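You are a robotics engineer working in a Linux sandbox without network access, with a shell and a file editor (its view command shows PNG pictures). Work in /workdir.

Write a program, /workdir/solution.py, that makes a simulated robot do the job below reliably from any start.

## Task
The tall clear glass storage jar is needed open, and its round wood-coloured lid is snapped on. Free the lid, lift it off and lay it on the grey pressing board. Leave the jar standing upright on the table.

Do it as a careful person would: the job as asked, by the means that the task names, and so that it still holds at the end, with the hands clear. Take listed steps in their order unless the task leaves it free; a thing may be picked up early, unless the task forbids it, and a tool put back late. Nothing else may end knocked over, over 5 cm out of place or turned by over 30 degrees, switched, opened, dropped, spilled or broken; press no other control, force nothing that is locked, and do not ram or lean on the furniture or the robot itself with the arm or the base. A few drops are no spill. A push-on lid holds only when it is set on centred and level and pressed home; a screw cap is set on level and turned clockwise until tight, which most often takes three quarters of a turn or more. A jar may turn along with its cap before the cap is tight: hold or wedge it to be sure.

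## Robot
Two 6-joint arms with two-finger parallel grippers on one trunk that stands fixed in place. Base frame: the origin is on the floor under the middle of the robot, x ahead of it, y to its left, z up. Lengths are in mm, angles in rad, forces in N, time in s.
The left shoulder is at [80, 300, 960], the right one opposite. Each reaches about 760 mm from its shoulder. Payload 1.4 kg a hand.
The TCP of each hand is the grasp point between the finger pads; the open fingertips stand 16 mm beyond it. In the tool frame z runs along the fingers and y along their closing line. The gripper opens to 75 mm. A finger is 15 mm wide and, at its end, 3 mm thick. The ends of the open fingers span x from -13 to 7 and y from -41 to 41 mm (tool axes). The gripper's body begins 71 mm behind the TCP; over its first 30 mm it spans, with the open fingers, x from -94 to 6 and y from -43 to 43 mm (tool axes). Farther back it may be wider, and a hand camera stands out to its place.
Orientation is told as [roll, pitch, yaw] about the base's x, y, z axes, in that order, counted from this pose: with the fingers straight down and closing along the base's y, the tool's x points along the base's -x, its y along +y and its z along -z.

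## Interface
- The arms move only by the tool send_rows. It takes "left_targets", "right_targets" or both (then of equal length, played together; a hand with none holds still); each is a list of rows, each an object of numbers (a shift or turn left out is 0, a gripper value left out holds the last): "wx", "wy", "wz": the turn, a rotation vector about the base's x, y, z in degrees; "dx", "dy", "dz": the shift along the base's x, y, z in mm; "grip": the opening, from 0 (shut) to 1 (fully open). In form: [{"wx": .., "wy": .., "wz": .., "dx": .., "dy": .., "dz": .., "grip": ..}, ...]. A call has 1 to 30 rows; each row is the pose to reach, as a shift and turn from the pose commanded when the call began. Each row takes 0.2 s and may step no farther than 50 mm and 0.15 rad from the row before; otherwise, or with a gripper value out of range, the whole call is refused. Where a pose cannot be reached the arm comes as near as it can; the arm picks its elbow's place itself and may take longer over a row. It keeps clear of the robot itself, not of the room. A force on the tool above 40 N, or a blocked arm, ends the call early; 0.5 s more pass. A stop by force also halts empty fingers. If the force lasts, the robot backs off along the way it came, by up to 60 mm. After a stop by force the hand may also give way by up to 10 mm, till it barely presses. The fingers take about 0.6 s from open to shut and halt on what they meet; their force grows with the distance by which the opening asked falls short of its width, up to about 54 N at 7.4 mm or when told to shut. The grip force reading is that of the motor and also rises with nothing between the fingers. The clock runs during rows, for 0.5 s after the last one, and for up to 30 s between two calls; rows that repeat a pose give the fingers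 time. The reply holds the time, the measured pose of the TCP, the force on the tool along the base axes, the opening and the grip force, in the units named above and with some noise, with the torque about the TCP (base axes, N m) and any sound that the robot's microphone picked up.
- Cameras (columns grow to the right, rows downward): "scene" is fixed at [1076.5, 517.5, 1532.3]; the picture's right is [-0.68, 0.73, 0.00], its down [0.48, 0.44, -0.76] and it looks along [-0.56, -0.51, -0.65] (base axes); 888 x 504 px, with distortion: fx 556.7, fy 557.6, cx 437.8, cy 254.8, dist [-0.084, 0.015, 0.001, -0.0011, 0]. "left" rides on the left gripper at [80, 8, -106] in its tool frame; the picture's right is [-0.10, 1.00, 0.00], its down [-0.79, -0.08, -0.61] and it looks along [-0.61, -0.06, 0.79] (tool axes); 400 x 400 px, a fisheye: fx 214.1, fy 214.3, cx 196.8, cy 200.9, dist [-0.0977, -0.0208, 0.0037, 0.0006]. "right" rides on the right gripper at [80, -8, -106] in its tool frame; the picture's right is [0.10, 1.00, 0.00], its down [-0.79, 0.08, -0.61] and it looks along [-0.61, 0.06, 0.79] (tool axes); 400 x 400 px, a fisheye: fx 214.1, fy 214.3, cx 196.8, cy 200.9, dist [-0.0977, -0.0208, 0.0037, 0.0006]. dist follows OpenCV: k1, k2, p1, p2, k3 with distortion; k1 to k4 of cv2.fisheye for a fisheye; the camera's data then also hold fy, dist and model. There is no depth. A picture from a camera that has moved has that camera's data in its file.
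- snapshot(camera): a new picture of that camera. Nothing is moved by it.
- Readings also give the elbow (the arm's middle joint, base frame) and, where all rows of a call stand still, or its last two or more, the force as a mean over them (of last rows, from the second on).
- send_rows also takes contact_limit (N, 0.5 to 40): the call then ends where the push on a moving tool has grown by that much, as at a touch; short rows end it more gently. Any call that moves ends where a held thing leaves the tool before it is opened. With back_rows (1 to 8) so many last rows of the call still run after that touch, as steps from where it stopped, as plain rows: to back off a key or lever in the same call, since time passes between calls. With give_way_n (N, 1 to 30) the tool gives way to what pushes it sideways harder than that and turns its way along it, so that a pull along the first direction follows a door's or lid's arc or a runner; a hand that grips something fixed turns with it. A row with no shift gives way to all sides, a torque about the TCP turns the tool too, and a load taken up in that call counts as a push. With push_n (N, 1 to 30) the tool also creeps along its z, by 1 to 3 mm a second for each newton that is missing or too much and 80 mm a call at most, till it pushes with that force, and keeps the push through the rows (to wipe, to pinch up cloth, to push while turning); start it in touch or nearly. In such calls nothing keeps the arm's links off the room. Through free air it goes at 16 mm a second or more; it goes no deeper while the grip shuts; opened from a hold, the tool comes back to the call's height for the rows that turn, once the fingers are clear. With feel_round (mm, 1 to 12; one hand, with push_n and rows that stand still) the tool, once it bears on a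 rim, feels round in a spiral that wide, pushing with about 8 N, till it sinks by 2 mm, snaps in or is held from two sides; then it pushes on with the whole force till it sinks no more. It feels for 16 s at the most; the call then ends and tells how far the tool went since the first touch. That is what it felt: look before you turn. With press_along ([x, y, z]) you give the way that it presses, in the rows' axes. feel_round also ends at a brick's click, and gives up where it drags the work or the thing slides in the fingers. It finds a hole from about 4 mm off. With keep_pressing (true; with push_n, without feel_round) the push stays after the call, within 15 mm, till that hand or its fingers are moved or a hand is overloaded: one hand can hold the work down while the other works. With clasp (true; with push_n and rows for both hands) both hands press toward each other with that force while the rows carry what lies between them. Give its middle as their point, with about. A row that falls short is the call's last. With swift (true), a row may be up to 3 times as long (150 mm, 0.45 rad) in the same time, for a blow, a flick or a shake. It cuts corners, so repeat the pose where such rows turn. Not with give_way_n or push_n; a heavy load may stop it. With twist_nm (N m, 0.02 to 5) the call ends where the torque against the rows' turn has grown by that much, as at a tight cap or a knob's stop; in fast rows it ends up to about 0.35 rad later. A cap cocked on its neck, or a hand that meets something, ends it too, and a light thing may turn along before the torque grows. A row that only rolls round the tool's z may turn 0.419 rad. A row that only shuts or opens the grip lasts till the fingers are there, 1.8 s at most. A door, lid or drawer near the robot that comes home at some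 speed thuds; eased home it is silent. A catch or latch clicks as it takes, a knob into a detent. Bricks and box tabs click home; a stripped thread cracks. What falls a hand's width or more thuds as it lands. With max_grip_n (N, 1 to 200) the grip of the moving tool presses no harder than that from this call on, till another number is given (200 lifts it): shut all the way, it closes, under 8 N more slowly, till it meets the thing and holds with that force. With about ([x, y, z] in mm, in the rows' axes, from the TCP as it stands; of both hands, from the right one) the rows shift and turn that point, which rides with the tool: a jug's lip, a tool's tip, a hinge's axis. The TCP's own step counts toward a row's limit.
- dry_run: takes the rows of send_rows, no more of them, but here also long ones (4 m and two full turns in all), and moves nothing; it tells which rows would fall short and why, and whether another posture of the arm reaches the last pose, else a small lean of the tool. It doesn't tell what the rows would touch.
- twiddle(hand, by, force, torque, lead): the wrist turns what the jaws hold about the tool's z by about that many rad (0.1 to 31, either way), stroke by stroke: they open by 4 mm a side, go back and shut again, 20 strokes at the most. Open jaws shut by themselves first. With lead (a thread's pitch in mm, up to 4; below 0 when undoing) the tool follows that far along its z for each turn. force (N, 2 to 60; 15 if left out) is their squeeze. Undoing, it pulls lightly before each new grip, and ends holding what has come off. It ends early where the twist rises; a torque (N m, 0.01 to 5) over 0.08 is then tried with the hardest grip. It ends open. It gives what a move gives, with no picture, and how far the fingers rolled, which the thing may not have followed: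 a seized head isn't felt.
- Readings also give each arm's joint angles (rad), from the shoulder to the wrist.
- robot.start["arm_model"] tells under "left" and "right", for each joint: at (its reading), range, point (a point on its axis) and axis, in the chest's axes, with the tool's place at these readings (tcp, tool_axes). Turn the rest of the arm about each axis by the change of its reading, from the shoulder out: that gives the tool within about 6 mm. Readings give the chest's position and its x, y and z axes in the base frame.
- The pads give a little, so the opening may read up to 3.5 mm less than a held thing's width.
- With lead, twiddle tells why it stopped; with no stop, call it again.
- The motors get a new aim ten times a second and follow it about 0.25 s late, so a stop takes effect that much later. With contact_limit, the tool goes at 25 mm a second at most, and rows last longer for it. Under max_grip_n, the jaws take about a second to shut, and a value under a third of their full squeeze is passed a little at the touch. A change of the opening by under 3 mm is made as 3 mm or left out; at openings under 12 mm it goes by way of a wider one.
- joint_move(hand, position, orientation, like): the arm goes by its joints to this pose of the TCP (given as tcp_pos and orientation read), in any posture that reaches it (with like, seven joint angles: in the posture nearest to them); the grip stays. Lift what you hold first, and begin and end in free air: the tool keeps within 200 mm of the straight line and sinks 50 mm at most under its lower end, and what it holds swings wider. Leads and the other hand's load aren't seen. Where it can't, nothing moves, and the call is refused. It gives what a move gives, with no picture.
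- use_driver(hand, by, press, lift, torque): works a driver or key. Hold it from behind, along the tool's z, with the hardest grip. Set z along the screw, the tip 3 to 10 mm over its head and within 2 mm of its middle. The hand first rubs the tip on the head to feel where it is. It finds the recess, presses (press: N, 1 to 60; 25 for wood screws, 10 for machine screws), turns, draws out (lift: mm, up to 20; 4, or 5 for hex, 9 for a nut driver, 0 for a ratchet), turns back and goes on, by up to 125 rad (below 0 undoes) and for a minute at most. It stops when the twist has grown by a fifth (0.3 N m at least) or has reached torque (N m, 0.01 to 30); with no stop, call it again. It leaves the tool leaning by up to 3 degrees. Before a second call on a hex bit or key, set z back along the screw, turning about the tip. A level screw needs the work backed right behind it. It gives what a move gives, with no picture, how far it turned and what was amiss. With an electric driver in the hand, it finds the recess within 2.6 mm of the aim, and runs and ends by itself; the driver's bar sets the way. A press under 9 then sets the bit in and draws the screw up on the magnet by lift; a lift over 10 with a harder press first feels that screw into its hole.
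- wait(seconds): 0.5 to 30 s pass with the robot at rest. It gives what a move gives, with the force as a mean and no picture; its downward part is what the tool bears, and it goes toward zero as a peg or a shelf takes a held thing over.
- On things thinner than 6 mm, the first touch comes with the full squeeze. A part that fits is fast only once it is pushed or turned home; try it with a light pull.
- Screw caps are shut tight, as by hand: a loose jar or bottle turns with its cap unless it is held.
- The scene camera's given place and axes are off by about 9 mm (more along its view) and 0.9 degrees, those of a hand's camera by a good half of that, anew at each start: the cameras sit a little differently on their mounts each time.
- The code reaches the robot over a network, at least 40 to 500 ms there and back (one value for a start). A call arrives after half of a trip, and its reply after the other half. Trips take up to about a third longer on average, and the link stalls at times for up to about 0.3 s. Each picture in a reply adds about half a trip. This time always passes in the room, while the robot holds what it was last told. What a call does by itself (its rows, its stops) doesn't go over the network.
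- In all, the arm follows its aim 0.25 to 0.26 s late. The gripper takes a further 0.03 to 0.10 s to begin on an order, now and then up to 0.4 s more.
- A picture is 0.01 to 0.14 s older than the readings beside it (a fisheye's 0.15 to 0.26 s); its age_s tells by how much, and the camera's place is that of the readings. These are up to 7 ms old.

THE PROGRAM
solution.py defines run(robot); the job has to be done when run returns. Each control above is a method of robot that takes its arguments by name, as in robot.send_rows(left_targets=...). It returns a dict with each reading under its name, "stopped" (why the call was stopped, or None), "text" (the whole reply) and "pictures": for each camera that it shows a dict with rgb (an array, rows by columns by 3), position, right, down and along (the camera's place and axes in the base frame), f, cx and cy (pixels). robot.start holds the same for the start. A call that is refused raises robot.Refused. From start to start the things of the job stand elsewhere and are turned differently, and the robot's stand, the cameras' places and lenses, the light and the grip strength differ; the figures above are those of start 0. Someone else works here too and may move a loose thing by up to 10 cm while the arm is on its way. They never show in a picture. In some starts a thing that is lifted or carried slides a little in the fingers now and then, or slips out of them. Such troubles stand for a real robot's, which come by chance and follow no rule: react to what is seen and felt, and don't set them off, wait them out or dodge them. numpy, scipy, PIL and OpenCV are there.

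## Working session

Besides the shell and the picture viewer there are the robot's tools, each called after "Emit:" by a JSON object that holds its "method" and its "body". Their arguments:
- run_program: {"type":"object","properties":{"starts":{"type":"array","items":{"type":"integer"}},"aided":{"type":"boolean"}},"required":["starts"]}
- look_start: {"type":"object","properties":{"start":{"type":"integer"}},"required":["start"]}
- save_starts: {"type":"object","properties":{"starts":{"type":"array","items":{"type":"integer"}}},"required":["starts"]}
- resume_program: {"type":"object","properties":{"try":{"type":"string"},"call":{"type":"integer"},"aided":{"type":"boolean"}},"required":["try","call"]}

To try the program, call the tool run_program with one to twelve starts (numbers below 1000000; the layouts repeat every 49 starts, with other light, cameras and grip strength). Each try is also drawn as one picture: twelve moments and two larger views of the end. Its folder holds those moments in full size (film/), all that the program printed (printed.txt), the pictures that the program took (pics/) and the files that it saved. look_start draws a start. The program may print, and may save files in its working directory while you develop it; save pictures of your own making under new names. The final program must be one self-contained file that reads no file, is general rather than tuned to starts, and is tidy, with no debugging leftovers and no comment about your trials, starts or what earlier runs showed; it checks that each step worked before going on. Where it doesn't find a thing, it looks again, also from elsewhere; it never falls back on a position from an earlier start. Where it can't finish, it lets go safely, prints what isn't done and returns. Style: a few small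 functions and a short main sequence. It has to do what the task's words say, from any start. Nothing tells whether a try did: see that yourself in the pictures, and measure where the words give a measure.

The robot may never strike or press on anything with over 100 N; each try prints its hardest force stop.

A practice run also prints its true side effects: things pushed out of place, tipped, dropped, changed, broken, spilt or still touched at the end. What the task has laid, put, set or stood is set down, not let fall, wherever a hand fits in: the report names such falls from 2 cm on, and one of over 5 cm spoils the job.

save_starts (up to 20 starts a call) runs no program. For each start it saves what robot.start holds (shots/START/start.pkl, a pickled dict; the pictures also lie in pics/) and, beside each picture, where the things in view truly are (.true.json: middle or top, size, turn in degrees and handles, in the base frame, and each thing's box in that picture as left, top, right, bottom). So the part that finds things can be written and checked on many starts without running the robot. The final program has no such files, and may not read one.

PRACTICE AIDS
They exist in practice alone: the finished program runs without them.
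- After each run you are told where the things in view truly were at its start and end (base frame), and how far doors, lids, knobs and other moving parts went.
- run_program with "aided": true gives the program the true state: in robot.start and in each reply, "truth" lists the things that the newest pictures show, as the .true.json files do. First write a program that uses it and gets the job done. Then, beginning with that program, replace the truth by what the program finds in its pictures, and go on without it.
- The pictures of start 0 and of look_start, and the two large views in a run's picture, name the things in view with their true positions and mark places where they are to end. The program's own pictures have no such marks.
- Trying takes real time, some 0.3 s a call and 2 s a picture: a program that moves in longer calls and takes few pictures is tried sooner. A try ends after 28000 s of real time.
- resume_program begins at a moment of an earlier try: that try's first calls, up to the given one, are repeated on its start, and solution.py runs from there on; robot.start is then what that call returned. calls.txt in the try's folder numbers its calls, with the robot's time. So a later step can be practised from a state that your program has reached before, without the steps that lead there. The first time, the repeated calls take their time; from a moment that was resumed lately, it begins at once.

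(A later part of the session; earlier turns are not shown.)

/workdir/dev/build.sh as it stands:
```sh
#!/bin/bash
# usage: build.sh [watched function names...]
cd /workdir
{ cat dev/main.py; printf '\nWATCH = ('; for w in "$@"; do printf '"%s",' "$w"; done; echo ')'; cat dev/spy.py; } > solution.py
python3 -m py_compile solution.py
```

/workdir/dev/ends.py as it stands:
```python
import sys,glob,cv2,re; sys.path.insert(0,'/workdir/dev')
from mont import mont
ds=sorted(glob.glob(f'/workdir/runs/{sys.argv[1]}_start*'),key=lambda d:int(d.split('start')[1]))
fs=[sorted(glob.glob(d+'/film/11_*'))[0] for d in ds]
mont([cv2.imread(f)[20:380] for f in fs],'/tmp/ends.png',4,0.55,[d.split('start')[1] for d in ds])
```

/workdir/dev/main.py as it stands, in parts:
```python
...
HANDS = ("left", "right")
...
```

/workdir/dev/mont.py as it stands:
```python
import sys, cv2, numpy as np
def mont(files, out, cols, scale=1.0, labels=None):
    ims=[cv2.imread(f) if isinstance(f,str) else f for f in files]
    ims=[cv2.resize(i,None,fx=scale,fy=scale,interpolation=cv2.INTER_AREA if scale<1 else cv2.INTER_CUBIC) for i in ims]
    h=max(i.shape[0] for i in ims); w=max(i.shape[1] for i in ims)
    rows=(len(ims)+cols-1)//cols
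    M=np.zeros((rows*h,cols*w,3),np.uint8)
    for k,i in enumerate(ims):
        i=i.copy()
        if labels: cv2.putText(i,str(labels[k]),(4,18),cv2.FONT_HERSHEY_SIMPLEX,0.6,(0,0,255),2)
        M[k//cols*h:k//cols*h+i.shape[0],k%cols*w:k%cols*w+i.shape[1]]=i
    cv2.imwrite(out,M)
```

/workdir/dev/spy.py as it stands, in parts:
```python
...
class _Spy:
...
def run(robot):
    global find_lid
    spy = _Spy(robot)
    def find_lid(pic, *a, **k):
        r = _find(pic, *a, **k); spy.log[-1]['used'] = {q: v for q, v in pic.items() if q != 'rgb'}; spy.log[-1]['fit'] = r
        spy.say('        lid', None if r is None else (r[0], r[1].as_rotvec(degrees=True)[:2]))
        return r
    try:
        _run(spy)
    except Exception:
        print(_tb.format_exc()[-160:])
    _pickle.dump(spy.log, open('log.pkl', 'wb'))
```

Emit:
{"method": "run_program", "body": {"starts": [143,146,152,153,154,155,156,157,158,159], "aided": true}}

```text
start 143: the program ran to its end; ended at 113 s after 76 calls; force stops 0; side effects: none; picture: runs/031_start143/film.png
truly, at the start (base frame, mm): glass storage jar middle [430.0, -100.0, 832.0], turned -109.0 degrees; pressing board top [751.0, 130.0, 761.0], turned -99.0 degrees; lid middle [430.0, -100.0, 917.0], turned -109.0 degrees
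truly, at the end (base frame, mm): glass storage jar middle [430.0, -98.0, 832.0], turned -110.0 degrees; pressing board top [751.0, 130.0, 761.0], turned -99.0 degrees
truly, parts that move: accessory drawer slides from 0 (shut) to 56 (open) mm: 0 at the start, 0 to 0 on the way, 0 at the end; iron heat dial turns from 0 (shut) to 270 (open) degrees: 0 at the start, 0 to 0 on the way, 0 at the end; spray bottle trigger turns from 0 (shut) to 20 (open) degrees: -0 at the start, -0 to -0 on the way, -0 at the end
stale 1 [63. 35.]; stale 2 [ 68. -49.]; The jar is open and its lid lies on the board.

start 146: the program ran to its end; ended at 118 s after 80 calls; force stops 0; side effects: none; picture: runs/031_start146/film.png
truly, at the start (base frame, mm): glass storage jar middle [450.0, 69.0, 832.0], turned -176.0 degrees; pressing board top [781.0, 189.0, 761.0], turned -177.0 degrees; lid middle [450.0, 69.0, 917.0], turned -176.0 degrees; accessory drawer middle [736.0, -417.0, 778.0], slid to 0.0 (shut 0.0, open 56.0); lower basket panel middle [814.0, -307.0, 821.0], its own corners [[696.0, -210.0, 789.0], [702.0, -414.0, 832.0], [935.0, -406.0, 837.0], [903.0, -264.0, 770.0]], 89% lying open; upper basket panel middle [814.0, -306.0, 822.0], its own corners [[696.0, -209.0, 789.0], [702.0, -413.0, 833.0], [935.0, -404.0, 839.0], [907.0, -258.0, 762.0]], 89% lying open; reverse button middle [812.0, -437.0, 968.0], slid to -0.0 (shut 0.0, open 2.0); start and stop button middle [817.0, -440.0, 936.0], slid to -0.0 (shut 0.0, open 2.0); needle up and down button middle [809.0, -437.0, 989.0], slid to -0.0 (shut 0.0, open 2.0)
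truly, at the end (base frame, mm): glass storage jar middle [451.0, 68.0, 832.0], turned -176.0 degrees; pressing board top [781.0, 189.0, 761.0], turned -177.0 degrees
truly, parts that move: accessory drawer slides from 0 (shut) to 56 (open) mm: 0 at the start, 0 to 0 on the way, 0 at the end; reverse button slides from 0 (shut) to 2 (open) mm: -0 at the start, -0 to -0 on the way, -0 at the end; start and stop button slides from 0 (shut) to 2 (open) mm: -0 at the start, -0 to -0 on the way, -0 at the end; needle up and down button slides from 0 (shut) to 2 (open) mm: -0 at the start, -0 to -0 on the way, -0 at the end; iron heat dial turns from 0 (shut) to 270 (open) degrees: 0 at the start, 0 to 0 on the way, 0 at the end; spray bottle trigger turns from 0 (shut) to 20 (open) degrees: -0 at the start, -0 to -0 on the way, -0 at the end
stale 1 [24. 76.]; stale 2 [-67. -22.]; The jar is open and its lid lies on the board.

start 152: the program ran to its end; ended at 109 s after 72 calls; force stops 0; side effects: none; picture: runs/031_start152/film.png
truly, at the start (base frame, mm): glass storage jar middle [575.0, 111.0, 832.0], turned 61.0 degrees; pressing board top [810.0, 160.0, 761.0], turned -90.0 degrees; lid middle [575.0, 111.0, 917.0], turned 61.0 degrees; accessory drawer middle [736.0, -417.0, 778.0], slid to 0.0 (shut 0.0, open 56.0); upper basket panel middle [814.0, -306.0, 822.0], its own corners [[696.0, -209.0, 789.0], [702.0, -413.0, 833.0], [935.0, -404.0, 839.0], [907.0, -258.0, 762.0]], 89% lying open; reverse button middle [812.0, -437.0, 968.0], slid to -0.0 (shut 0.0, open 2.0); start and stop button middle [817.0, -440.0, 936.0], slid to -0.0 (shut 0.0, open 2.0); needle up and down button middle [809.0, -437.0, 989.0], slid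 to -0.0 (shut 0.0, open 2.0)
truly, at the end (base frame, mm): glass storage jar middle [575.0, 113.0, 832.0], turned 60.0 degrees; pressing board top [810.0, 160.0, 761.0], turned -90.0 degrees
truly, parts that move: accessory drawer slides from 0 (shut) to 56 (open) mm: 0 at the start, 0 to 0 on the way, 0 at the end; reverse button slides from 0 (shut) to 2 (open) mm: -0 at the start, -0 to -0 on the way, -0 at the end; start and stop button slides from 0 (shut) to 2 (open) mm: -0 at the start, -0 to -0 on the way, -0 at the end; needle up and down button slides from 0 (shut) to 2 (open) mm: -0 at the start, -0 to -0 on the way, -0 at the end; iron heat dial turns from 0 (shut) to 270 (open) degrees: 0 at the start, 0 to 0 on the way, 0 at the end; spray bottle trigger turns from 0 (shut) to 20 (open) degrees: -0 at the start, -0 to -0 on the way, -0 at the end
stale 1 [-66. -32.]; stale 2 [-2. 96.]; The jar is open and its lid lies on the board.

start 153: the program ran to its end; ended at 105 s after 76 calls; force stops 0; side effects: none; picture: runs/031_start153/film.png
truly, at the start (base frame, mm): glass storage jar middle [441.0, 7.0, 832.0], turned 56.0 degrees; pressing board top [710.0, 110.0, 761.0], turned -90.0 degrees; lid middle [441.0, 7.0, 917.0], turned 56.0 degrees
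truly, at the end (base frame, mm): glass storage jar middle [442.0, 8.0, 832.0], turned 56.0 degrees; pressing board top [710.0, 110.0, 761.0], turned -90.0 degrees
truly, parts that move: accessory drawer slides from 0 (shut) to 56 (open) mm: 0 at the start, 0 to 0 on the way, 0 at the end; presser foot slides from 0 (shut) to 9 (open) mm: 1 at the start, 1 to 1 on the way, 1 at the end; iron heat dial turns from 0 (shut) to 270 (open) degrees: 0 at the start, 0 to 0 on the way, 0 at the end; spray bottle trigger turns from 0 (shut) to 20 (open) degrees: -0 at the start, -0 to -0 on the way, -0 at the end
stale 1 [ 66. -63.]; stale 2 [-47. -56.]; The jar is open and its lid lies on the board.

start 154: the program ran to its end; ended at 106 s after 76 calls; force stops 0; side effects: none; picture: runs/031_start154/film.png
truly, at the start (base frame, mm): glass storage jar middle [424.0, -30.0, 832.0], turned -117.0 degrees; pressing board top [740.0, 100.0, 761.0], turned 100.0 degrees; lid middle [424.0, -30.0, 917.0], turned -117.0 degrees
truly, at the end (base frame, mm): glass storage jar middle [424.0, -30.0, 832.0], turned -118.0 degrees; pressing board top [740.0, 100.0, 761.0], turned 100.0 degrees
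truly, parts that move: iron heat dial turns from 0 (shut) to 270 (open) degrees: 0 at the start, 0 to 0 on the way, 0 at the end; spray bottle trigger turns from 0 (shut) to 20 (open) degrees: -0 at the start, -0 to -0 on the way, -0 at the end
stale 1 [-6. 72.]; stale 2 [74. 10.]; The jar is open and its lid lies on the board.

start 155: the program ran to its end; ended at 93 s after 75 calls; force stops 0; side effects: none; picture: runs/031_start155/film.png
truly, at the start (base frame, mm): glass storage jar middle [460.0, 24.0, 832.0], turned -111.0 degrees; pressing board top [761.0, 180.0, 761.0], turned 70.0 degrees; lid middle [460.0, 24.0, 917.0], turned -111.0 degrees
truly, at the end (base frame, mm): glass storage jar middle [460.0, 25.0, 832.0], turned -111.0 degrees; pressing board top [761.0, 180.0, 761.0], turned 70.0 degrees
truly, parts that move: accessory drawer slides from 0 (shut) to 56 (open) mm: 0 at the start, 0 to 0 on the way, 0 at the end; start and stop button slides from 0 (shut) to 2 (open) mm: -0 at the start, -0 to -0 on the way, -0 at the end; iron heat dial turns from 0 (shut) to 270 (open) degrees: 0 at the start, 0 to 0 on the way, 0 at the end; spray bottle trigger turns from 0 (shut) to 20 (open) degrees: -0 at the start, -0 to -0 on the way, -0 at the end
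stale 1 [  9. -83.]; stale 2 [ 52. -64.]; The jar is open and its lid lies on the board.

start 156: the program ran to its end; ended at 122 s after 77 calls; force stops 0; side effects: none; picture: runs/031_start156/film.png
truly, at the start (base frame, mm): glass storage jar middle [526.0, -25.0, 832.0], turned 7.0 degrees; pressing board top [767.0, 134.0, 761.0], turned 90.0 degrees; lid middle [526.0, -25.0, 917.0], turned 7.0 degrees
truly, at the end (base frame, mm): glass storage jar middle [527.0, -24.0, 832.0], turned 7.0 degrees; pressing board top [767.0, 134.0, 761.0], turned 90.0 degrees
truly, parts that move: presser foot slides from 0 (shut) to 9 (open) mm: 1 at the start, 1 to 1 on the way, 1 at the end; accessory drawer slides from 0 (shut) to 56 (open) mm: 0 at the start, 0 to 0 on the way, 0 at the end; presser foot lever turns from 0 (shut) to 46 (open) degrees: -0 at the start, -0 to -0 on the way, -0 at the end; iron heat dial turns from 0 (shut) to 270 (open) degrees: 0 at the start, 0 to 0 on the way, 0 at the end; spray bottle trigger turns from 0 (shut) to 20 (open) degrees: -0 at the start, -0 to -0 on the way, -0 at the end
stale 1 [71. 13.]; stale 2 [85. 10.]; The jar is open and its lid lies on the board.

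start 157: the program ran to its end; ended at 103 s after 77 calls; force stops 0; side effects: none; picture: runs/031_start157/film.png
truly, at the start (base frame, mm): glass storage jar middle [371.0, -51.0, 832.0], turned 2.0 degrees; pressing board top [754.0, 125.0, 761.0], turned -95.0 degrees; lid middle [371.0, -51.0, 917.0], turned 2.0 degrees
truly, at the end (base frame, mm): glass storage jar middle [372.0, -51.0, 832.0], turned 2.0 degrees; pressing board top [754.0, 125.0, 761.0], turned -94.0 degrees
truly, parts that move: iron heat dial turns from 0 (shut) to 270 (open) degrees: 0 at the start, 0 to 0 on the way, 0 at the end; spray bottle trigger turns from 0 (shut) to 20 (open) degrees: -0 at the start, -0 to -0 on the way, -0 at the end
stale 1 [-57.  68.]; stale 2 [-89.  29.]; The jar is open and its lid lies on the board.

start 158: the program ran to its end; ended at 114 s after 74 calls; force stops 0; side effects: none; picture: runs/031_start158/film.png
truly, at the start (base frame, mm): glass storage jar middle [462.0, -39.0, 832.0], turned -63.0 degrees; pressing board top [801.0, 92.0, 761.0], turned -90.0 degrees; lid middle [462.0, -39.0, 917.0], turned -63.0 degrees
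truly, at the end (base frame, mm): glass storage jar middle [464.0, -39.0, 832.0], turned -63.0 degrees; pressing board top [801.0, 92.0, 761.0], turned -90.0 degrees
stale 1 [93. 28.]; stale 2 [-56.  82.]; The jar is open and its lid lies on the board.

start 159: the program ran to its end; ended at 101 s after 76 calls; force stops 0; side effects: none; picture: runs/031_start159/film.png
truly, at the start (base frame, mm): glass storage jar middle [485.0, 51.0, 832.0], turned 172.0 degrees; pressing board top [766.0, 104.0, 761.0], turned -89.0 degrees; lid middle [485.0, 51.0, 917.0], turned 172.0 degrees; accessory drawer middle [736.0, -467.0, 778.0], slid to 0.0 (shut 0.0, open 56.0); upper basket panel middle [814.0, -356.0, 822.0], its own corners [[696.0, -259.0, 789.0], [702.0, -463.0, 833.0], [935.0, -454.0, 839.0], [907.0, -308.0, 762.0]], 89% lying open
truly, at the end (base frame, mm): glass storage jar middle [486.0, 52.0, 832.0], turned 170.0 degrees; pressing board top [766.0, 104.0, 761.0], turned -89.0 degrees
truly, parts that move: accessory drawer slides from 0 (shut) to 56 (open) mm: 0 at the start, 0 to 0 on the way, 0 at the end; iron heat dial turns from 0 (shut) to 270 (open) degrees: 0 at the start, 0 to 0 on the way, 0 at the end; spray bottle trigger turns from 0 (shut) to 20 (open) degrees: -0 at the start, -0 to -0 on the way, -0 at the end
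stale 1 [-46.  65.]; stale 2 [-71. -39.]; The jar is open and its lid lies on the board.
```

```bash
cd /workdir && dev/build.sh && python3 dev/sq.py 031 | cut -c1-150
```

```text
start143 F 11 8 9 9P 9 9 10 8 8 8 10 10 | dz 0 0 1 1 1 1 1 1 0 -0 1 1 | T 1 8 6 5 6 2 -2 -5 -10 -3 -5 0 | gap 0 2 
start146 F 11 9 9P 9 9 8 8 7 8 9 9 | dz 0 -0 -1 -1 -1 -0 -0 -0 1 0 -1 | T -1 -2 2 -2 -6 -0 -1 -8 -10 -2 -3 | gap 0 1 
start152 F 10 9P 11 10 10 9 7 8 10 10 | dz 0 0 0 1 1 1 2 2 2 2 | T -0 2 -1 -1 -4 -5 -7 -6 -3 -7 | gap 0 0 
start153 F 11 10P 10 8 8 8 7 8 9 10 | dz 0 -0 -0 0 0 -0 -0 -0 0 0 | T 2 -1 0 0 0 -4 -1 3 3 -2 | gap 0 1 
start154 F 12 10P 10 9 9 9 8 9 10 10 | dz 0 -0 0 0 1 0 -0 1 1 1 | T 10 10 -3 -2 -2 -2 0 -1 9 2 | gap -0 1 
start155 F 10 9 8P 9 9 9 8 8 8 9 7 | dz 0 -0 -0 -1 -1 -1 -1 -1 -1 -0 -0 | T 0 0 4 4 -2 -8 -8 -12 -2 -2 1 | gap -0 1 
start156 F 10 10 10P 10 10 10 9 8 9 9 10 | dz 0 -0 0 0 1 1 1 1 1 1 1 | T 3 5 4 3 -1 -7 -4 1 -2 1 4 | gap 0 1 
start157 F 12 11 9P 9 7 8 7 6 7 9 10 | dz 0 -0 -0 0 0 -0 -0 -2 -1 -1 -1 | T -8 -10 -6 -5 -4 -6 -8 -2 7 4 9 | gap 0 1 
start158 F 11 10P 10 9 8 8 8 8 9 9 | dz 0 0 1 0 0 0 0 1 0 0 | T -4 -5 -2 -6 -4 -7 -9 -8 -4 -6 | gap 0 2 
start159 F 10 10 9P 9 8 8 9 8 8 9 10 | dz 0 0 0 -0 -1 -0 -0 1 1 0 0 | T 3 -2 -0 -4 -5 -3 -5 -10 -2 -3 4 | gap -0 1 
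```

Emit:
{"method": "run_program", "body": {"starts": [162,168,177,184,193,201,211,217,226,233,242,250]}}

```text
start 162: the program ran to its end; ended at 105 s after 78 calls; force stops 0; side effects: none; picture: runs/032_start162/film.png
truly, at the start (base frame, mm): glass storage jar middle [351.0, -100.0, 832.0], turned 167.0 degrees; pressing board top [669.0, 70.0, 761.0], turned 174.0 degrees; lid middle [351.0, -100.0, 917.0], turned 167.0 degrees
truly, at the end (base frame, mm): glass storage jar middle [353.0, -99.0, 832.0], turned 167.0 degrees; pressing board top [669.0, 70.0, 761.0], turned 174.0 degrees
truly, parts that move: iron heat dial turns from 0 (shut) to 270 (open) degrees: 0 at the start, 0 to 0 on the way, 0 at the end
The jar is open and its lid lies on the board.

start 168: the program ran to its end; ended at 97 s after 75 calls; force stops 0; side effects: none; picture: runs/032_start168/film.png
truly, at the start (base frame, mm): glass storage jar middle [458.0, -180.0, 832.0], turned 179.0 degrees; pressing board top [800.0, 71.0, 761.0], turned 83.0 degrees; lid middle [458.0, -180.0, 917.0], turned 179.0 degrees
truly, at the end (base frame, mm): glass storage jar middle [461.0, -180.0, 832.0], turned 179.0 degrees; pressing board top [800.0, 71.0, 761.0], turned 83.0 degrees
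truly, parts that move: accessory drawer slides from 0 (shut) to 56 (open) mm: 0 at the start, 0 to 0 on the way, 0 at the end; iron heat dial turns from 0 (shut) to 270 (open) degrees: 0 at the start, 0 to 0 on the way, 0 at the end; spray bottle trigger turns from 0 (shut) to 20 (open) degrees: -0 at the start, -0 to -0 on the way, -0 at the end
The jar is open and its lid lies on the board.

start 177: the program ran to its end; ended at 81 s after 73 calls; force stops 0; side effects: none; picture: runs/032_start177/film.png
truly, at the start (base frame, mm): glass storage jar middle [456.0, -155.0, 832.0], turned -108.0 degrees; pressing board top [646.0, 147.0, 761.0], turned -4.0 degrees; lid middle [456.0, -155.0, 917.0], turned -108.0 degrees
truly, at the end (base frame, mm): glass storage jar middle [462.0, -155.0, 832.0], turned -107.0 degrees; pressing board top [646.0, 147.0, 761.0], turned -4.0 degrees
truly, parts that move: accessory drawer slides from 0 (shut) to 56 (open) mm: 0 at the start, 0 to 0 on the way, 0 at the end; presser foot slides from 0 (shut) to 9 (open) mm: 1 at the start, 1 to 1 on the way, 1 at the end; iron heat dial turns from 0 (shut) to 270 (open) degrees: 0 at the start, 0 to 0 on the way, 0 at the end
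The jar is open and its lid lies on the board.

start 184: the program ran to its end; ended at 103 s after 73 calls; force stops 0; side effects: none; picture: runs/032_start184/film.png
truly, at the start (base frame, mm): glass storage jar middle [460.0, -156.0, 832.0], turned -26.0 degrees; pressing board top [744.0, 96.0, 761.0], turned 82.0 degrees; lid middle [460.0, -156.0, 917.0], turned -26.0 degrees
truly, at the end (base frame, mm): glass storage jar middle [463.0, -156.0, 832.0], turned -26.0 degrees; pressing board top [744.0, 96.0, 761.0], turned 82.0 degrees
truly, parts that move: accessory drawer slides from 0 (shut) to 56 (open) mm: 0 at the start, 0 to 0 on the way, 0 at the end; presser foot slides from 0 (shut) to 9 (open) mm: 1 at the start, 1 to 1 on the way, 1 at the end
The jar is open and its lid lies on the board.

start 193: the program ran to its end; ended at 96 s after 77 calls; force stops 0; side effects: none; picture: runs/032_start193/film.png
truly, at the start (base frame, mm): glass storage jar middle [547.0, -122.0, 832.0], turned 111.0 degrees; pressing board top [760.0, 160.0, 761.0], turned -90.0 degrees; lid middle [547.0, -122.0, 917.0], turned 111.0 degrees
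truly, at the end (base frame, mm): glass storage jar middle [547.0, -121.0, 832.0], turned 110.0 degrees; pressing board top [760.0, 160.0, 761.0], turned -90.0 degrees
truly, parts that move: accessory drawer slides from 0 (shut) to 56 (open) mm: 0 at the start, 0 to 0 on the way, 0 at the end; presser foot slides from 0 (shut) to 9 (open) mm: 1 at the start, 1 to 1 on the way, 1 at the end; iron heat dial turns from 0 (shut) to 270 (open) degrees: 0 at the start, 0 to 0 on the way, 0 at the end
The jar is open and its lid lies on the board.

start 201: the program ran to its end; ended at 103 s after 75 calls; force stops 0; side effects: none; picture: runs/032_start201/film.png
truly, at the start (base frame, mm): glass storage jar middle [575.0, 111.0, 832.0], turned 61.0 degrees; pressing board top [810.0, 160.0, 761.0], turned -90.0 degrees; lid middle [575.0, 111.0, 917.0], turned 61.0 degrees
truly, at the end (base frame, mm): glass storage jar middle [577.0, 112.0, 832.0], turned 60.0 degrees; pressing board top [810.0, 160.0, 761.0], turned -90.0 degrees
truly, parts that move: iron heat dial turns from 0 (shut) to 270 (open) degrees: 0 at the start, 0 to 0 on the way, 0 at the end; spray bottle trigger turns from 0 (shut) to 20 (open) degrees: -0 at the start, -0 to -0 on the way, -0 at the end
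The jar is open and its lid lies on the board.

start 211: the program ran to its end; ended at 122 s after 80 calls; force stops 0; side effects: none; picture: runs/032_start211/film.png
truly, at the start (base frame, mm): glass storage jar middle [351.0, -100.0, 832.0], turned 167.0 degrees; pressing board top [669.0, 70.0, 761.0], turned 174.0 degrees; lid middle [351.0, -100.0, 917.0], turned 167.0 degrees
truly, at the end (base frame, mm): glass storage jar middle [352.0, -100.0, 832.0], turned 167.0 degrees; pressing board top [669.0, 70.0, 761.0], turned 174.0 degrees
truly, parts that move: iron heat dial turns from 0 (shut) to 270 (open) degrees: 0 at the start, 0 to 0 on the way, 0 at the end
The jar is open and its lid lies on the board.

start 217: the program ran to its end; ended at 98 s after 76 calls; force stops 0; side effects: none; picture: runs/032_start217/film.png
truly, at the start (base frame, mm): glass storage jar middle [458.0, -180.0, 832.0], turned 179.0 degrees; pressing board top [800.0, 71.0, 761.0], turned 83.0 degrees; lid middle [458.0, -180.0, 917.0], turned 179.0 degrees
truly, at the end (base frame, mm): glass storage jar middle [460.0, -179.0, 832.0], turned 178.0 degrees; pressing board top [800.0, 71.0, 761.0], turned 83.0 degrees
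truly, parts that move: accessory drawer slides from 0 (shut) to 56 (open) mm: 0 at the start, 0 to 0 on the way, 0 at the end; iron heat dial turns from 0 (shut) to 270 (open) degrees: 0 at the start, 0 to 0 on the way, 0 at the end; spray bottle trigger turns from 0 (shut) to 20 (open) degrees: -0 at the start, -0 to -0 on the way, -0 at the end
The jar is open and its lid lies on the board.

start 226: the program ran to its end; ended at 89 s after 74 calls; force stops 0; side effects: none; picture: runs/032_start226/film.png
truly, at the start (base frame, mm): glass storage jar middle [456.0, -155.0, 832.0], turned -108.0 degrees; pressing board top [646.0, 147.0, 761.0], turned -4.0 degrees; lid middle [456.0, -155.0, 917.0], turned -108.0 degrees
truly, at the end (base frame, mm): glass storage jar middle [457.0, -155.0, 832.0], turned -107.0 degrees; pressing board top [646.0, 147.0, 761.0], turned -4.0 degrees; lid middle [567.0, 126.0, 775.0], turned -100.0 degrees
truly, parts that move: accessory drawer slides from 0 (shut) to 56 (open) mm: 0 at the start, 0 to 0 on the way, 0 at the end; presser foot slides from 0 (shut) to 9 (open) mm: 1 at the start, 1 to 1 on the way, 1 at the end; iron heat dial turns from 0 (shut) to 270 (open) degrees: 0 at the start, 0 to 0 on the way, 0 at the end
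The jar is open and its lid lies on the board.

start 233: the program ran to its end; ended at 86 s after 76 calls; force stops 0; side effects: none; picture: runs/032_start233/film.png
truly, at the start (base frame, mm): glass storage jar middle [460.0, -156.0, 832.0], turned -26.0 degrees; pressing board top [744.0, 96.0, 761.0], turned 82.0 degrees; lid middle [460.0, -156.0, 917.0], turned -26.0 degrees
truly, at the end (base frame, mm): glass storage jar middle [460.0, -153.0, 832.0], turned -26.0 degrees; pressing board top [744.0, 96.0, 761.0], turned 82.0 degrees
truly, parts that move: accessory drawer slides from 0 (shut) to 56 (open) mm: 0 at the start, 0 to 0 on the way, 0 at the end; presser foot slides from 0 (shut) to 9 (open) mm: 1 at the start, 1 to 1 on the way, 1 at the end; iron heat dial turns from 0 (shut) to 270 (open) degrees: 0 at the start, 0 to 0 on the way, 0 at the end
The jar is open and its lid lies on the board.

start 242: the program ran to its end; ended at 91 s after 79 calls; force stops 0; side effects: none; picture: runs/032_start242/film.png
truly, at the start (base frame, mm): glass storage jar middle [547.0, -122.0, 832.0], turned 111.0 degrees; pressing board top [760.0, 160.0, 761.0], turned -90.0 degrees; lid middle [547.0, -122.0, 917.0], turned 111.0 degrees
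truly, at the end (base frame, mm): glass storage jar middle [548.0, -123.0, 832.0], turned 111.0 degrees; pressing board top [760.0, 160.0, 761.0], turned -90.0 degrees
truly, parts that move: accessory drawer slides from 0 (shut) to 56 (open) mm: 0 at the start, 0 to 0 on the way, 0 at the end; presser foot slides from 0 (shut) to 9 (open) mm: 1 at the start, 1 to 1 on the way, 1 at the end; iron heat dial turns from 0 (shut) to 270 (open) degrees: 0 at the start, 0 to 0 on the way, 0 at the end; spray bottle trigger turns from 0 (shut) to 20 (open) degrees: -0 at the start, -0 to -0 on the way, -0 at the end
The jar is open and its lid lies on the board.

start 250: the program ran to its end; ended at 86 s after 73 calls; force stops 0; side effects: none; picture: runs/032_start250/film.png
truly, at the start (base frame, mm): glass storage jar middle [575.0, 111.0, 832.0], turned 61.0 degrees; pressing board top [810.0, 160.0, 761.0], turned -90.0 degrees; lid middle [575.0, 111.0, 917.0], turned 61.0 degrees; accessory drawer middle [736.0, -417.0, 778.0], slid to 0.0 (shut 0.0, open 56.0); upper basket panel middle [814.0, -306.0, 822.0], its own corners [[696.0, -209.0, 789.0], [702.0, -413.0, 833.0], [935.0, -404.0, 839.0], [907.0, -258.0, 762.0]], 89% lying open; reverse button middle [812.0, -437.0, 968.0], slid to -0.0 (shut 0.0, open 2.0); start and stop button middle [817.0, -440.0, 936.0], slid to -0.0 (shut 0.0, open 2.0); needle up and down button middle [809.0, -437.0, 989.0], slid to -0.0 (shut 0.0, open 2.0)
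truly, at the end (base frame, mm): glass storage jar middle [575.0, 112.0, 832.0], turned 61.0 degrees; pressing board top [810.0, 160.0, 761.0], turned -90.0 degrees
truly, parts that move: accessory drawer slides from 0 (shut) to 56 (open) mm: 0 at the start, 0 to 0 on the way, 0 at the end; reverse button slides from 0 (shut) to 2 (open) mm: -0 at the start, -0 to -0 on the way, -0 at the end; start and stop button slides from 0 (shut) to 2 (open) mm: -0 at the start, -0 to -0 on the way, -0 at the end; needle up and down button slides from 0 (shut) to 2 (open) mm: -0 at the start, -0 to -0 on the way, -0 at the end; speed slider slides from 0 (shut) to 42 (open) mm: 0 at the start, 0 to 0 on the way, 0 at the end; iron heat dial turns from 0 (shut) to 270 (open) degrees: 0 at the start, 0 to 0 on the way, 0 at the end; spray bottle trigger turns from 0 (shut) to 20 (open) degrees: -0 at the start, -0 to -0 on the way, -0 at the end
The jar is open and its lid lies on the board.
```

```bash
cd /workdir && python3 dev/ends.py 032; python3 dev/sq.py 032 | cut -c1-150; grep -H '!! ' runs/03[12]_*/trace.txt | grep -v 'heard: pop$' | sed 's/ | .*!!/ !!/' | cut -c1-200
```

```text
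start162 F 11 9 8P 7 8 7 8 6 8 9 10 | dz 0 0 1 0 -1 -2 -2 -2 -2 -0 -0 | T 4 8 1 11 2 6 2 4 8 7 4 | gap -0 1 
start168 F 9 11 8P 9 9 9 8 6 7 9 9 | dz 0 0 -0 -0 -0 -0 -0 -0 -0 -0 -0 | T -1 -3 6 -3 -2 -5 2 -12 -9 -12 0 | gap -0 1 
start177 F 12 10 9P 9 9 8 8 7 7 8 9 | dz 0 0 1 0 0 1 1 -0 -1 -1 -1 | T -8 -8 -16 -6 -8 -8 -10 -10 -12 -8 -1 | gap -0 1 
start184 F 11 10 10 9 8 9 8 10 10 | dz 0 -0 -1 -3 -4 -5 -5 -4 -3 | T -2 3 -2 -1 -1 -13 -2 -0 -0 | gap 0 1 
start193 F 10 10P 11 10 10 11 9 9 9 9 | dz 0 0 0 1 1 1 -0 -0 -0 -0 | T -1 4 -3 3 2 0 -8 -11 -8 -9 | gap 0 0 
start201 F 14 14P 12 13 12 11 8 11 13 13 | dz 0 0 0 1 1 1 0 1 1 1 | T -8 -4 -1 -4 -4 -4 -15 -8 -10 -11 | gap 0 1 
start211 F 10 9 8P 7 7 6 7 9 6 6 10 | dz 0 0 0 -0 -0 -0 -0 -0 1 1 0 | T -2 -7 1 2 -1 -2 -4 -6 10 11 5 | gap -0 1 
start217 F 10 10 9P 10 9 11 8 8 8 11 11 | dz 0 -0 1 1 0 0 -0 -5 -4 -4 -1 | T 6 3 8 6 4 -2 7 -8 -2 -2 6 | gap -1 1 
start226 F 13 10 9P 9 9 9 8 7 7 9 10 | dz 0 0 1 1 1 1 0 -9 -9 1 1 | T -14 -9 -5 1 -6 -0 -4 -6 -1 17 5 | gap -1 1 
start233 F 10 9 9P 9 10 9 9 7 8 10 9 | dz 0 0 2 2 2 1 1 -2 -3 -3 -1 | T 4 5 6 2 -0 1 1 -6 -6 -6 9 | gap 0 1 
start242 F 11 10P 11 10 10 9 9 9 10 10 | dz 0 -0 -0 -0 -0 -1 -2 -2 -2 -2 | T 3 0 -0 2 -5 -4 -18 -8 -10 -10 | gap 0 1 
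start250 F 12 11P 12 13 11 11 10 10 12 11 | dz 0 -1 -1 -1 -1 -1 0 -0 -1 -1 | T 8 1 3 -2 -6 -5 -5 -9 -13 -6 | gap -0 0 
runs/031_start157/trace.txt:45 open_jar>take_lid>line_up>go t54 !! the left forearm leant on something, up to 5 N
```

View /tmp/ends.png

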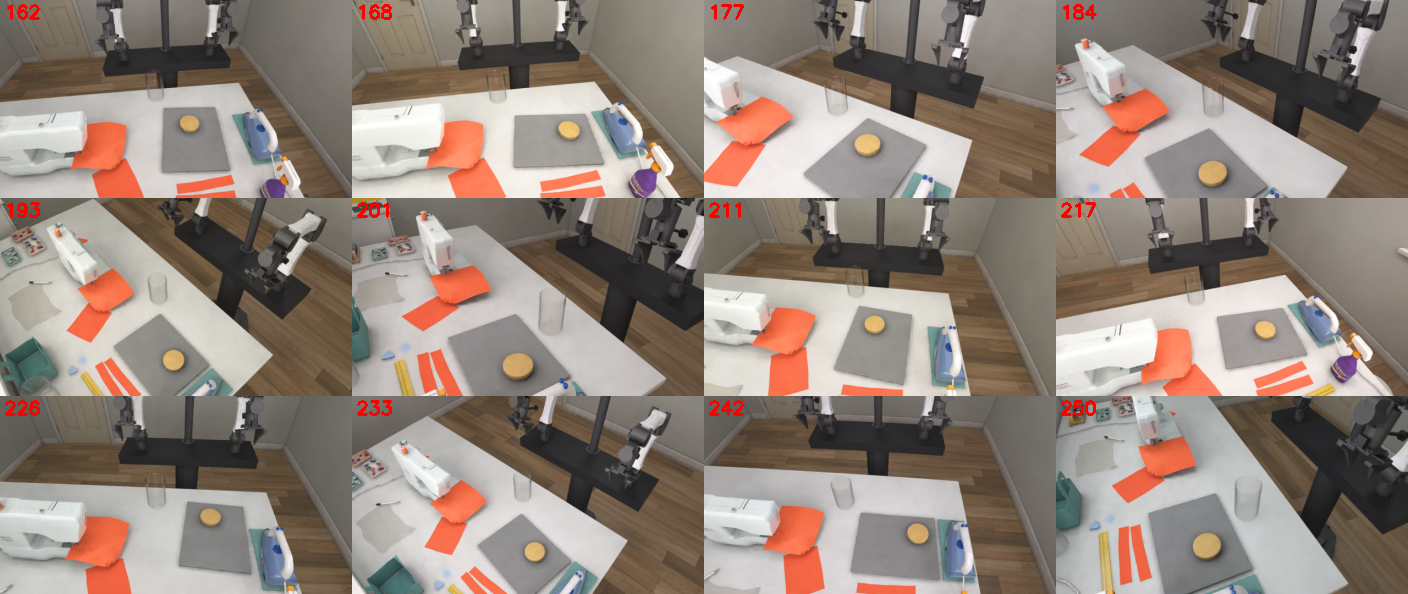

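```bash
cd /workdir && grep -v '^ *lid' runs/032_start184/trace.txt | cut -c1-215 | sed 's/open_jar>free_lid>//' | sed -n 15,40p; sed -n 44,47p runs/031_start157/trace.txt | cut -c1-200; grep -n 'leant' -B1 -A3 runs/031_start157/trace.txt | cut -c1-200
```

```text
15 line_up>go t15 | l d[-0.7 2.8 -1.8] p[432.1 -84.2 930.9] F[-2 2 0] T[-5 1 -2] w75 | r d[0.1 0.6 0.4] p[436.7 -218 923.5] F[2 -2 1] T[2 2 5] w75
16 line_up SNAP left
17 line_up SNAP right
18 clasp>go t18 | l d[10.3 -12.5 2.2] p[441.6 -92.6 931.9] F[-5 4 0] T[-6 -1 2] w75 | r d[8.7 7.4 2 ] p[441.3 -210.1 924.8] F[-4 0 -1] T[6 3 2] w75
19 clasp>go t20 | l d[0.8 -7.1 1.2] p[444.5 -99.4 932.8] F[-4 3 -1] T[-2 -4 -4] w75 | r d[4.1 2.5 0.7] p[445.3 -208.9 924.3] F[-4 0 0] T[-5 2 6] w75
20 clasp>go t21 | l d[-2.1 -3.3 0.3] p[441.3 -103.6 933.5] F[-4 3 -1] T[-2 -6 -4] w75 | r d[0.1 4.3 1.2] p[447.7 -204.4 926.2] F[-2 0 -1] T[-1 -3 2] w75
21 clasp>go t22 | l d[1.1 -2.1 -0.4] p[442.1 -105.7 933.1] F[-4 5 0] T[-6 -4 -7] w75 | r d[-2.3 2.8 -0.7] p[446 -201.4 923.8] F[3 -2 2] T[3 9 5] w75
22 clasp>go t23 | l d[0.3 -3 -0 ] p[441.9 -107.8 931.7] F[-5 4 -1] T[-1 -7 -2] w75 | r d[-0.6 2.8 1.7] p[444.3 -199 923.8] F[4 -1 0] T[0 2 8] w75
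23 clasp>go t24 | l d[0.5 -3.9 1.4] p[442.2 -110 932.1] F[-6 5 -1] T[-4 -5 3] w75 | r d[1.1 3.4 1.7] p[445.2 -199 923.9] F[6 -2 1] T[5 1 -2] w75
24 clasp>go t26 | l d[0.2 -4.7 1 ] p[443 -109.7 932.1] F[-5 6 0] T[-7 -4 -8] w75 | r d[0.2 6.4 1.6] p[445.9 -197.7 923.9] F[3 -5 0] T[11 9 0] w75
25 clasp>go t27 | l d[-0.6 -8 1 ] p[446.2 -111 931.6] F[-5 8 1] T[-7 -10 -9] w75 | r d[-0.5 8.1 1.6] p[449.6 -196.9 924.7] F[1 -6 0] T[6 11 8] w75 !! heard: pop
26 clasp t29 | l d[-8.1 -18.6 9.5] p[445.6 -112.5 931.6] F[-4 13 2] T[-2 -11 -2] w75 | r d[-7.4 17.7 3.4] p[449.1 -195.4 923.5] F[1 -9 0] T[8 9 1] w75
27 <genexpr>>carry t30 | l d[0 0 8] p[445 -112.6 934.2] F[-3 11 1] T[-8 5 -2] w75 | r d[0 0 8] p[448.8 -195.7 926.1] F[-1 -8 -3] T[8 -9 -8] w75
28 <genexpr>>carry t31 | l d[0.5 -0.3 10.5] p[445.5 -113 939.3] F[-3 11 0] T[-9 -4 -2] w75 | r d[0.5 0.6 10.4] p[449 -196 932] F[-1 -9 -5] T[10 -15 2] w75
29 <genexpr>>carry t33 | l d[0.3 0.5 10.4] p[446 -113.6 944.8] F[-2 9 0] T[-14 4 -3] w75 | r d[0.3 0.5 9.6] p[449.6 -196.5 939.8] F[1 -8 -4] T[-1 -16 -1] w75
30 <genexpr>>carry t34 | l d[-0.3 1.1 4.9] p[445.8 -112.9 946.7] F[0 7 -2] T[-14 -1 -4] w75 | r d[-0.3 1.1 1.8] p[449.7 -195.5 942.9] F[0 -8 -4] T[-9 -20 -3] w75
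31 <genexpr>>carry t35 | l d[-37.7 16.8 2.1] p[410.7 -91.6 952.2] F[6 7 2] T[-4 15 -12] w75 | r d[-37.7 16.8 -2.3] p[414.8 -174.8 948.7] F[4 -11 0] T[2 -16 14] w75
32 <genexpr>>carry t36 | l d[0.8 -6 -10.3] p[409.1 -94.6 944.3] F[2 8 2] T[15 23 -5] w75 | r d[0.8 -6 -15.2] p[413.1 -177.8 941.1] F[0 -7 2] T[-9 -7 -2] w75
33 <genexpr>>carry t38 | l d[2.4 -3.1 -2.3] p[410 -95.5 941.7] F[-4 13 0] T[3 1 -6] w75 | r d[2.4 -3.1 -7.6] p[415 -178.9 936.7] F[-1 -7 2] T[-10 12 -5] w75
34 <genexpr>>carry t39 | l d[1 -2.2 0.3] p[413.1 -97.6 941.3] F[-5 13 1] T[2 -8 -3] w75 | r d[1 -2.2 -3.3] p[417.9 -180.7 935.6] F[0 -8 3] T[-4 17 -2] w75
35 unclasp t42 | l d[11.6 39.1 -28.1] p[414.9 -95.4 939.9] F[0 3 2] T[0 2 -7] w75 | r d[12.8 -25.1 -1.5] p[419.5 -182.4 934.8] F[-1 -2 0] T[5 1 2] w75
36 unclasp t44 | l d[-3 30 5] p[410.1 -71.1 940.2] F[2 -4 -1] T[1 0 8] w75 | r d[-3 -30 5] p[414.8 -208.6 937.5] F[-2 2 -1] T[-4 3 -2] w75
37 lid_has_moved SNAP left
38 lid_has_moved SNAP right
39 open_jar>park t46 | l d[0 0 89.8] p[411.1 -71.2 1024.2] F[-1 0 -2] T[0 -6 6] w75 | r d[0 0 92.5] p[417.1 -210.4 1026.7] F[-2 1 -4] T[-6 -6 -1] w75
40 open_jar>park>go t49 | l d[-120.1 371.2 22.1] p[290.5 301 1053.8] F[0 0 -5] T[-4 -11 -5] w75 | r d[-126.1 -89.6 19.6] p[289.6 -299.7 1050.7] F[-2 0 -2] T[3 -4 4] w75
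37 open_jar>free_lid>unclasp t41 | l d[0.5 31.1 -24.5] p[328.9 7.7 932.5] F[-1 1 0] T[1 -1 -5] w75 | r d[10.1 -22.2 -9.8] p[324.3 -77 946 ] F[-2 -3 -2] T[5 -2 -1] w75
38 open_jar>free_lid>unclasp t43 | l d[-3 30 5] p[330.1 30.6 940.6] F[2 -2 0] T[-3 0 6] w75 | r d[-3 -30 5] p[324.7 -101.7 954.5] F[1 1 0] T[1 -3 -10] w75
39 open_jar>free_lid>lid_has_moved SNAP left gla[372 -51 832] t0 lid[343 -38 927] t0
        lid (array([351.8, -37.2, 923.6]), array([-0., -0.]))
54-        lid (array([410.7, -39.6, 948.3]), array([-0.,  0.]))
55:45 open_jar>take_lid>line_up>go t54 | l d[-109.2 -264 -38.4] p[183.6 38.9 1016 ] F[2 2 3] T[7 0 2] w75 !! the left forearm leant on something, up to 5 N
56-46 open_jar>take_lid>line_up SNAP left gla[372 -51 832] t0 lid[343 -38 927] t0
57-        lid (array([358.4, -32.5, 935.6]), array([-1.9, -2. ]))
58-47 open_jar>take_lid>line_up>go t55 | l d[69.4 -31.9 2.6] p[249 10.9 1012 ] F[0 3 0] T[4 -4 4] w75
```

```bash
cd /workdir && grep -H '!! ' runs/02[1-9]_*/trace.txt runs/03*/trace.txt | grep -v 'heard: pop$' | sed 's/ | .*!!/ !!/' | cut -c1-170 | head -40; awk '{ if (length($0)>120) print FILENAME": "FNR": "length($0) }' dev/main.py; wc -l dev/main.py
```

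```text
runs/021_start117/trace.txt:34 free_lid>carry t39 !! heard: snap
runs/022_start113/trace.txt:28 free_lid>pull>carry t30 !! heard: pop => gla[353 -100 832] t1 lid[355 -100 921] t2
runs/022_start117/trace.txt:28 free_lid>pull>carry t28 !! heard: pop => gla[380 65 833] t1 lid[382 66 919] t2
runs/024_start0/trace.txt:28 free_lid>pull>carry t23 !! heard: pop => gla[471 -134 832] t0 lid[474 -133 922] t2
runs/024_start113/trace.txt:26 free_lid>pull>carry t28 !! heard: pop => gla[352 -100 832] t0 lid[353 -99 920] t2
runs/024_start115/trace.txt:26 free_lid>pull>carry t24 !! heard: pop => gla[449 -139 832] t0 lid[451 -140 921] t2
runs/024_start118/trace.txt:26 free_lid>pull>carry t25 !! heard: pop => gla[492 -112 833] t1 lid[494 -111 919] t1
runs/024_start5/trace.txt:30 free_lid>pull>carry t37 !! heard: pop => gla[577 111 832] t1 lid[579 110 920] t1
runs/024_start6/trace.txt:28 free_lid>pull>carry t31 !! heard: pop => gla[442 7 832] t0 lid[443 7 919] t0
runs/025_start0/trace.txt:28 free_lid>pull t24 !! heard: pop => gla[473 -134 833] t2 lid[476 -134 920] t1
runs/025_start113/trace.txt:28 free_lid>pull t31 !! heard: pop => gla[360 -101 832] t0 lid[361 -101 919] t1
runs/025_start114/trace.txt:40 free_lid>pull t34 !! heard: pop => gla[402 76 833] t2 lid[404 74 920] t2
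runs/025_start117/trace.txt:30 free_lid>pull t30 !! heard: pop => gla[388 65 832] t1 lid[389 66 920] t1
runs/025_start21/trace.txt:31 free_lid>pull t28 !! heard: pop => gla[463 -182 832] t1 lid[464 -181 919] t1
runs/025_start21/trace.txt:39 free_lid><genexpr>>carry t35 !! stopped in row 4 (left hand): the arm was blocked (hand on something outside); the commanded pose is now the
runs/025_start21/trace.txt:41 free_lid><genexpr>>carry t36 !! stops so far: 1 => gla[463 -182 832] t0 lid[459 -179 923] t14
runs/025_start21/trace.txt:43 free_lid><genexpr>>carry t38 !! stops so far: 1 => gla[463 -182 832] t0 lid[459 -179 923] t14
runs/025_start21/trace.txt:45 free_lid><genexpr>>carry t39 !! stops so far: 1 => gla[463 -182 832] t0 lid[459 -179 923] t14
runs/025_start21/trace.txt:47 free_lid><genexpr>>carry t40 !! stops so far: 1 => gla[463 -182 832] t0 lid[459 -179 923] t14
runs/025_start21/trace.txt:49 free_lid><genexpr>>carry t42 !! stops so far: 1 => gla[463 -182 832] t0 lid[459 -179 923] t15
runs/025_start21/trace.txt:51 free_lid><genexpr>>carry t43 !! stops so far: 1 => gla[463 -182 832] t0 lid[459 -179 923] t15
runs/025_start21/trace.txt:53 free_lid>unclasp t46 !! stops so far: 1 => gla[463 -182 832] t0 lid[459 -178 923] t14
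runs/025_start21/trace.txt:55 free_lid>unclasp t48 !! stops so far: 1 => gla[463 -182 832] t0 lid[459 -178 923] t14
runs/025_start21/trace.txt:59 park t50 !! stops so far: 1
runs/025_start21/trace.txt:60 park>go t53 !! stops so far: 1
runs/025_start35/trace.txt:27 free_lid>pull t29 !! heard: pop => gla[438 140 832] t0 lid[439 140 919] t1
runs/025_start5/trace.txt:29 free_lid>pull t36 !! heard: pop => gla[581 111 833] t2 lid[584 111 921] t1
runs/026_start113/trace.txt:24 free_lid>pull t26 !! heard: pop => gla[353 -100 832] t1 lid[354 -99 919] t1
runs/026_start21/trace.txt:26 free_lid>pull t25 !! heard: pop => gla[458 -178 832] t0 lid[460 -176 922] t2
runs/026_start30/trace.txt:29 free_lid>pull t32 !! heard: pop => gla[459 -156 832] t0 lid[459 -155 920] t1
runs/026_start37/trace.txt:26 free_lid>pull t25 !! heard: pop => gla[461 -156 832] t0 lid[461 -155 920] t1
runs/026_start40/trace.txt:30 free_lid>pull t28 !! heard: pop => gla[343 -119 833] t1 lid[345 -118 919] t1
runs/026_start46/trace.txt:26 free_lid>pull t32 !! heard: pop => gla[549 -120 833] t1 lid[551 -119 920] t1
runs/026_start5/trace.txt:29 free_lid>pull t35 !! heard: pop => gla[573 111 832] t0 lid[575 111 922] t1
runs/026_start70/trace.txt:28 free_lid>pull t30 !! heard: pop => gla[462 -180 832] t0 lid[462 -179 921] t1
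runs/027_start113/trace.txt:26 free_lid>pull t28 !! heard: pop => gla[353 -99 832] t1 lid[354 -99 919] t1
runs/027_start21/trace.txt:24 free_lid>pull t23 !! heard: pop => gla[461 -178 833] t1 lid[462 -178 920] t1
runs/027_start37/trace.txt:25 free_lid>pull t25 !! heard: pop => gla[461 -157 832] t0 lid[461 -156 920] t1
runs/027_start46/trace.txt:25 free_lid>pull t32 !! heard: pop => gla[548 -121 832] t1 lid[550 -121 920] t1
runs/027_start5/trace.txt:27 free_lid>pull t34 !! heard: pop => gla[577 109 833] t1 lid[578 108 919] t1
dev/main.py: 206: 126
dev/main.py: 226: 124
dev/main.py: 239: 125
dev/main.py: 279: 138
dev/main.py: 303: 130
461 dev/main.py
```

```bash
cd /workdir && grep -l leant runs/*/trace.txt; tail -4 runs/025_start21/calls.txt; tail -4 runs/026_start37/calls.txt; grep -v '^ *lid' runs/026_start37/trace.txt | tail -12 | sed 's/ | .*=>/ =>/' | cut -c1-150; grep -v '^ *lid' runs/021_start113/trace.txt | sed 's/ | .*!!/ !!/; s/ | .*//' | sed -n 30,60p | paste -sd';' | cut -c1-1200
```

```text
runs/030_start152/trace.txt
runs/031_start157/trace.txt
57 48.3 s snapshot
58 48.6 s snapshot
59 50.2 s send_rows
60 53.2 s send_rows
44 38.7 s snapshot
45 38.9 s snapshot
46 40.5 s send_rows
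47 43.5 s send_rows
28 free_lid><genexpr>>carry t26 => gla[461 -156 832] t0 lid[462 -155 924] t1
30 free_lid><genexpr>>carry t28 => gla[461 -156 832] t0 lid[463 -156 929] t1
32 free_lid><genexpr>>carry t29 => gla[461 -156 832] t0 lid[464 -156 935] t2
34 free_lid><genexpr>>carry t30 => gla[461 -156 832] t0 lid[464 -156 935] t3
36 free_lid><genexpr>>carry t32 => gla[461 -156 832] t0 lid[455 -155 933] t6
38 free_lid><genexpr>>carry t33 => gla[461 -156 832] t0 lid[451 -151 939] t17
40 free_lid>unclasp t37 => gla[461 -156 832] t0 lid[454 -154 924] t23
42 free_lid>unclasp t38 => gla[461 -156 832] t0 lid[454 -154 924] t23
44 free_lid SNAP left gla[461 -156 832] t0 lid[454 -154 924] t23
45 free_lid SNAP right gla[461 -156 832] t0 lid[454 -154 924] t23
46 park t40 | l d[0 0 87.7] p[425.3 -79.1 1027.1] F[-4 2 -2] T[-3 -1 8] w75 | r d[0 0 69.3] p[433.5 -215.4 1024.4] F[-1 2 -2] T[-6 -4 -4] w75
47 park>go t44 | l d[-134.3 379.1 19.2] p[291.6 300.3 1050.8] F[0 -1 -2] T[0 -4 7] w75 | r d[-142.5 -84.6 21.9] p[292 -299.1 1050.9] F[-2 0 -3] T[1 -6
30 free_lid>carry t36;31 free_lid>carry t37;32 free_lid>carry t39;33 free_lid>carry t41;34 free_lid>carry t45;35 free_lid>carry t48;36 free_lid>carry t50;37 free_lid>unclasp t57;38 free_lid>unclasp t58;39 free_lid SNAP left;40 free_lid SNAP right;41 park t60;42 park>go t64;43 SNAP scene;44 take_lid>line_up>go t69;45 take_lid>line_up SNAP left;46 take_lid>line_up>go t71;47 take_lid>line_up SNAP left;48 take_lid>line_up>go t73;49 take_lid>line_up SNAP left;50 take_lid>line_up>go t75;51 take_lid>line_up>go t76;52 take_lid>line_up>go t77;53 take_lid>line_up SNAP left;54 park t78;55 park>go t83;56 locate SNAP scene
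```

Emit:
{"method": "resume_program", "body": {"try": "025_start21", "call": 60, "aided": true}}

```text
start 21: the program ran to its end; ended at 55 s after 3 calls; force stops 0; side effects: none; picture: runs/033_start21/film.png
truly, at the start (base frame, mm): glass storage jar middle [458.0, -180.0, 832.0], turned 179.0 degrees; pressing board top [800.0, 71.0, 761.0], turned 83.0 degrees; lid middle [458.0, -180.0, 917.0], turned 179.0 degrees
truly, at the end (base frame, mm): glass storage jar middle [463.0, -182.0, 832.0], turned 179.0 degrees; pressing board top [800.0, 71.0, 761.0], turned 83.0 degrees; lid middle [459.0, -178.0, 923.0], turned -176.0 degrees
truly, parts that move: accessory drawer slides from 0 (shut) to 56 (open) mm: 0 at the start, 0 to 0 on the way, 0 at the end
ed(pic), balanced(self.robot.start["pictures"][hand])).max(2)
                                              ~~~~~~~~~~~~~~~~~~~~~~~~~~~~^^^^^^
KeyError: 'left'
```

```bash
cd /workdir && python3 - <<'E'
s=open('dev/spy.py').read()
s=s.replace("    spy = _Spy(robot)\n","    spy = _Spy(robot)\n    if 'left' not in spy.start.get('pictures', {}):\n        spy.start = dict(spy.start, pictures={h: robot.snapshot(camera=h)['pictures'][h] for h in HANDS})\n")
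open('dev/spy.py','w').write(s)
E
dev/build.sh carry pull unclasp
```

```text
(no output)
```

Emit:
{"method": "resume_program", "body": {"try": "025_start21", "call": 60, "aided": true}}

```text
start 21: the program ran to its end; ended at 327 s after 319 calls; force stops 0; side effects: none; picture: runs/034_start21/film.png
truly, at the start (base frame, mm): glass storage jar middle [458.0, -180.0, 832.0], turned 179.0 degrees; pressing board top [800.0, 71.0, 761.0], turned 83.0 degrees; lid middle [458.0, -180.0, 917.0], turned 179.0 degrees
truly, at the end (base frame, mm): glass storage jar middle [475.0, -158.0, 832.0], turned -175.0 degrees; pressing board top [800.0, 71.0, 761.0], turned 83.0 degrees; lid middle [472.0, -154.0, 922.0], turned -176.0 degrees
truly, parts that move: accessory drawer slides from 0 (shut) to 56 (open) mm: 0 at the start, 0 to 0 on the way, 0 at the end; presser foot slides from 0 (shut) to 9 (open) mm: 1 at the start, 1 to 1 on the way, 1 at the end
The lid has not been laid on the board: the lid is still on the jar.
```

Emit:
{"method": "resume_program", "body": {"try": "026_start37", "call": 47, "aided": true}}

```text
start 37: the program ran to its end; ended at 113 s after 64 calls; force stops 0; side effects: none; picture: runs/035_start37/film.png
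truly, at the start (base frame, mm): glass storage jar middle [460.0, -156.0, 832.0], turned -26.0 degrees; pressing board top [744.0, 96.0, 761.0], turned 82.0 degrees; lid middle [460.0, -156.0, 917.0], turned -26.0 degrees
truly, at the end (base frame, mm): glass storage jar middle [461.0, -156.0, 832.0], turned -25.0 degrees; pressing board top [744.0, 96.0, 761.0], turned 82.0 degrees; lid middle [454.0, -154.0, 924.0], turned -27.0 degrees
truly, parts that move: accessory drawer slides from 0 (shut) to 56 (open) mm: 0 at the start, 0 to 0 on the way, 0 at the end; presser foot slides from 0 (shut) to 9 (open) mm: 1 at the start, 1 to 1 on the way, 1 at the end
The lid has not been laid on the board: the lid is still on the jar.
```

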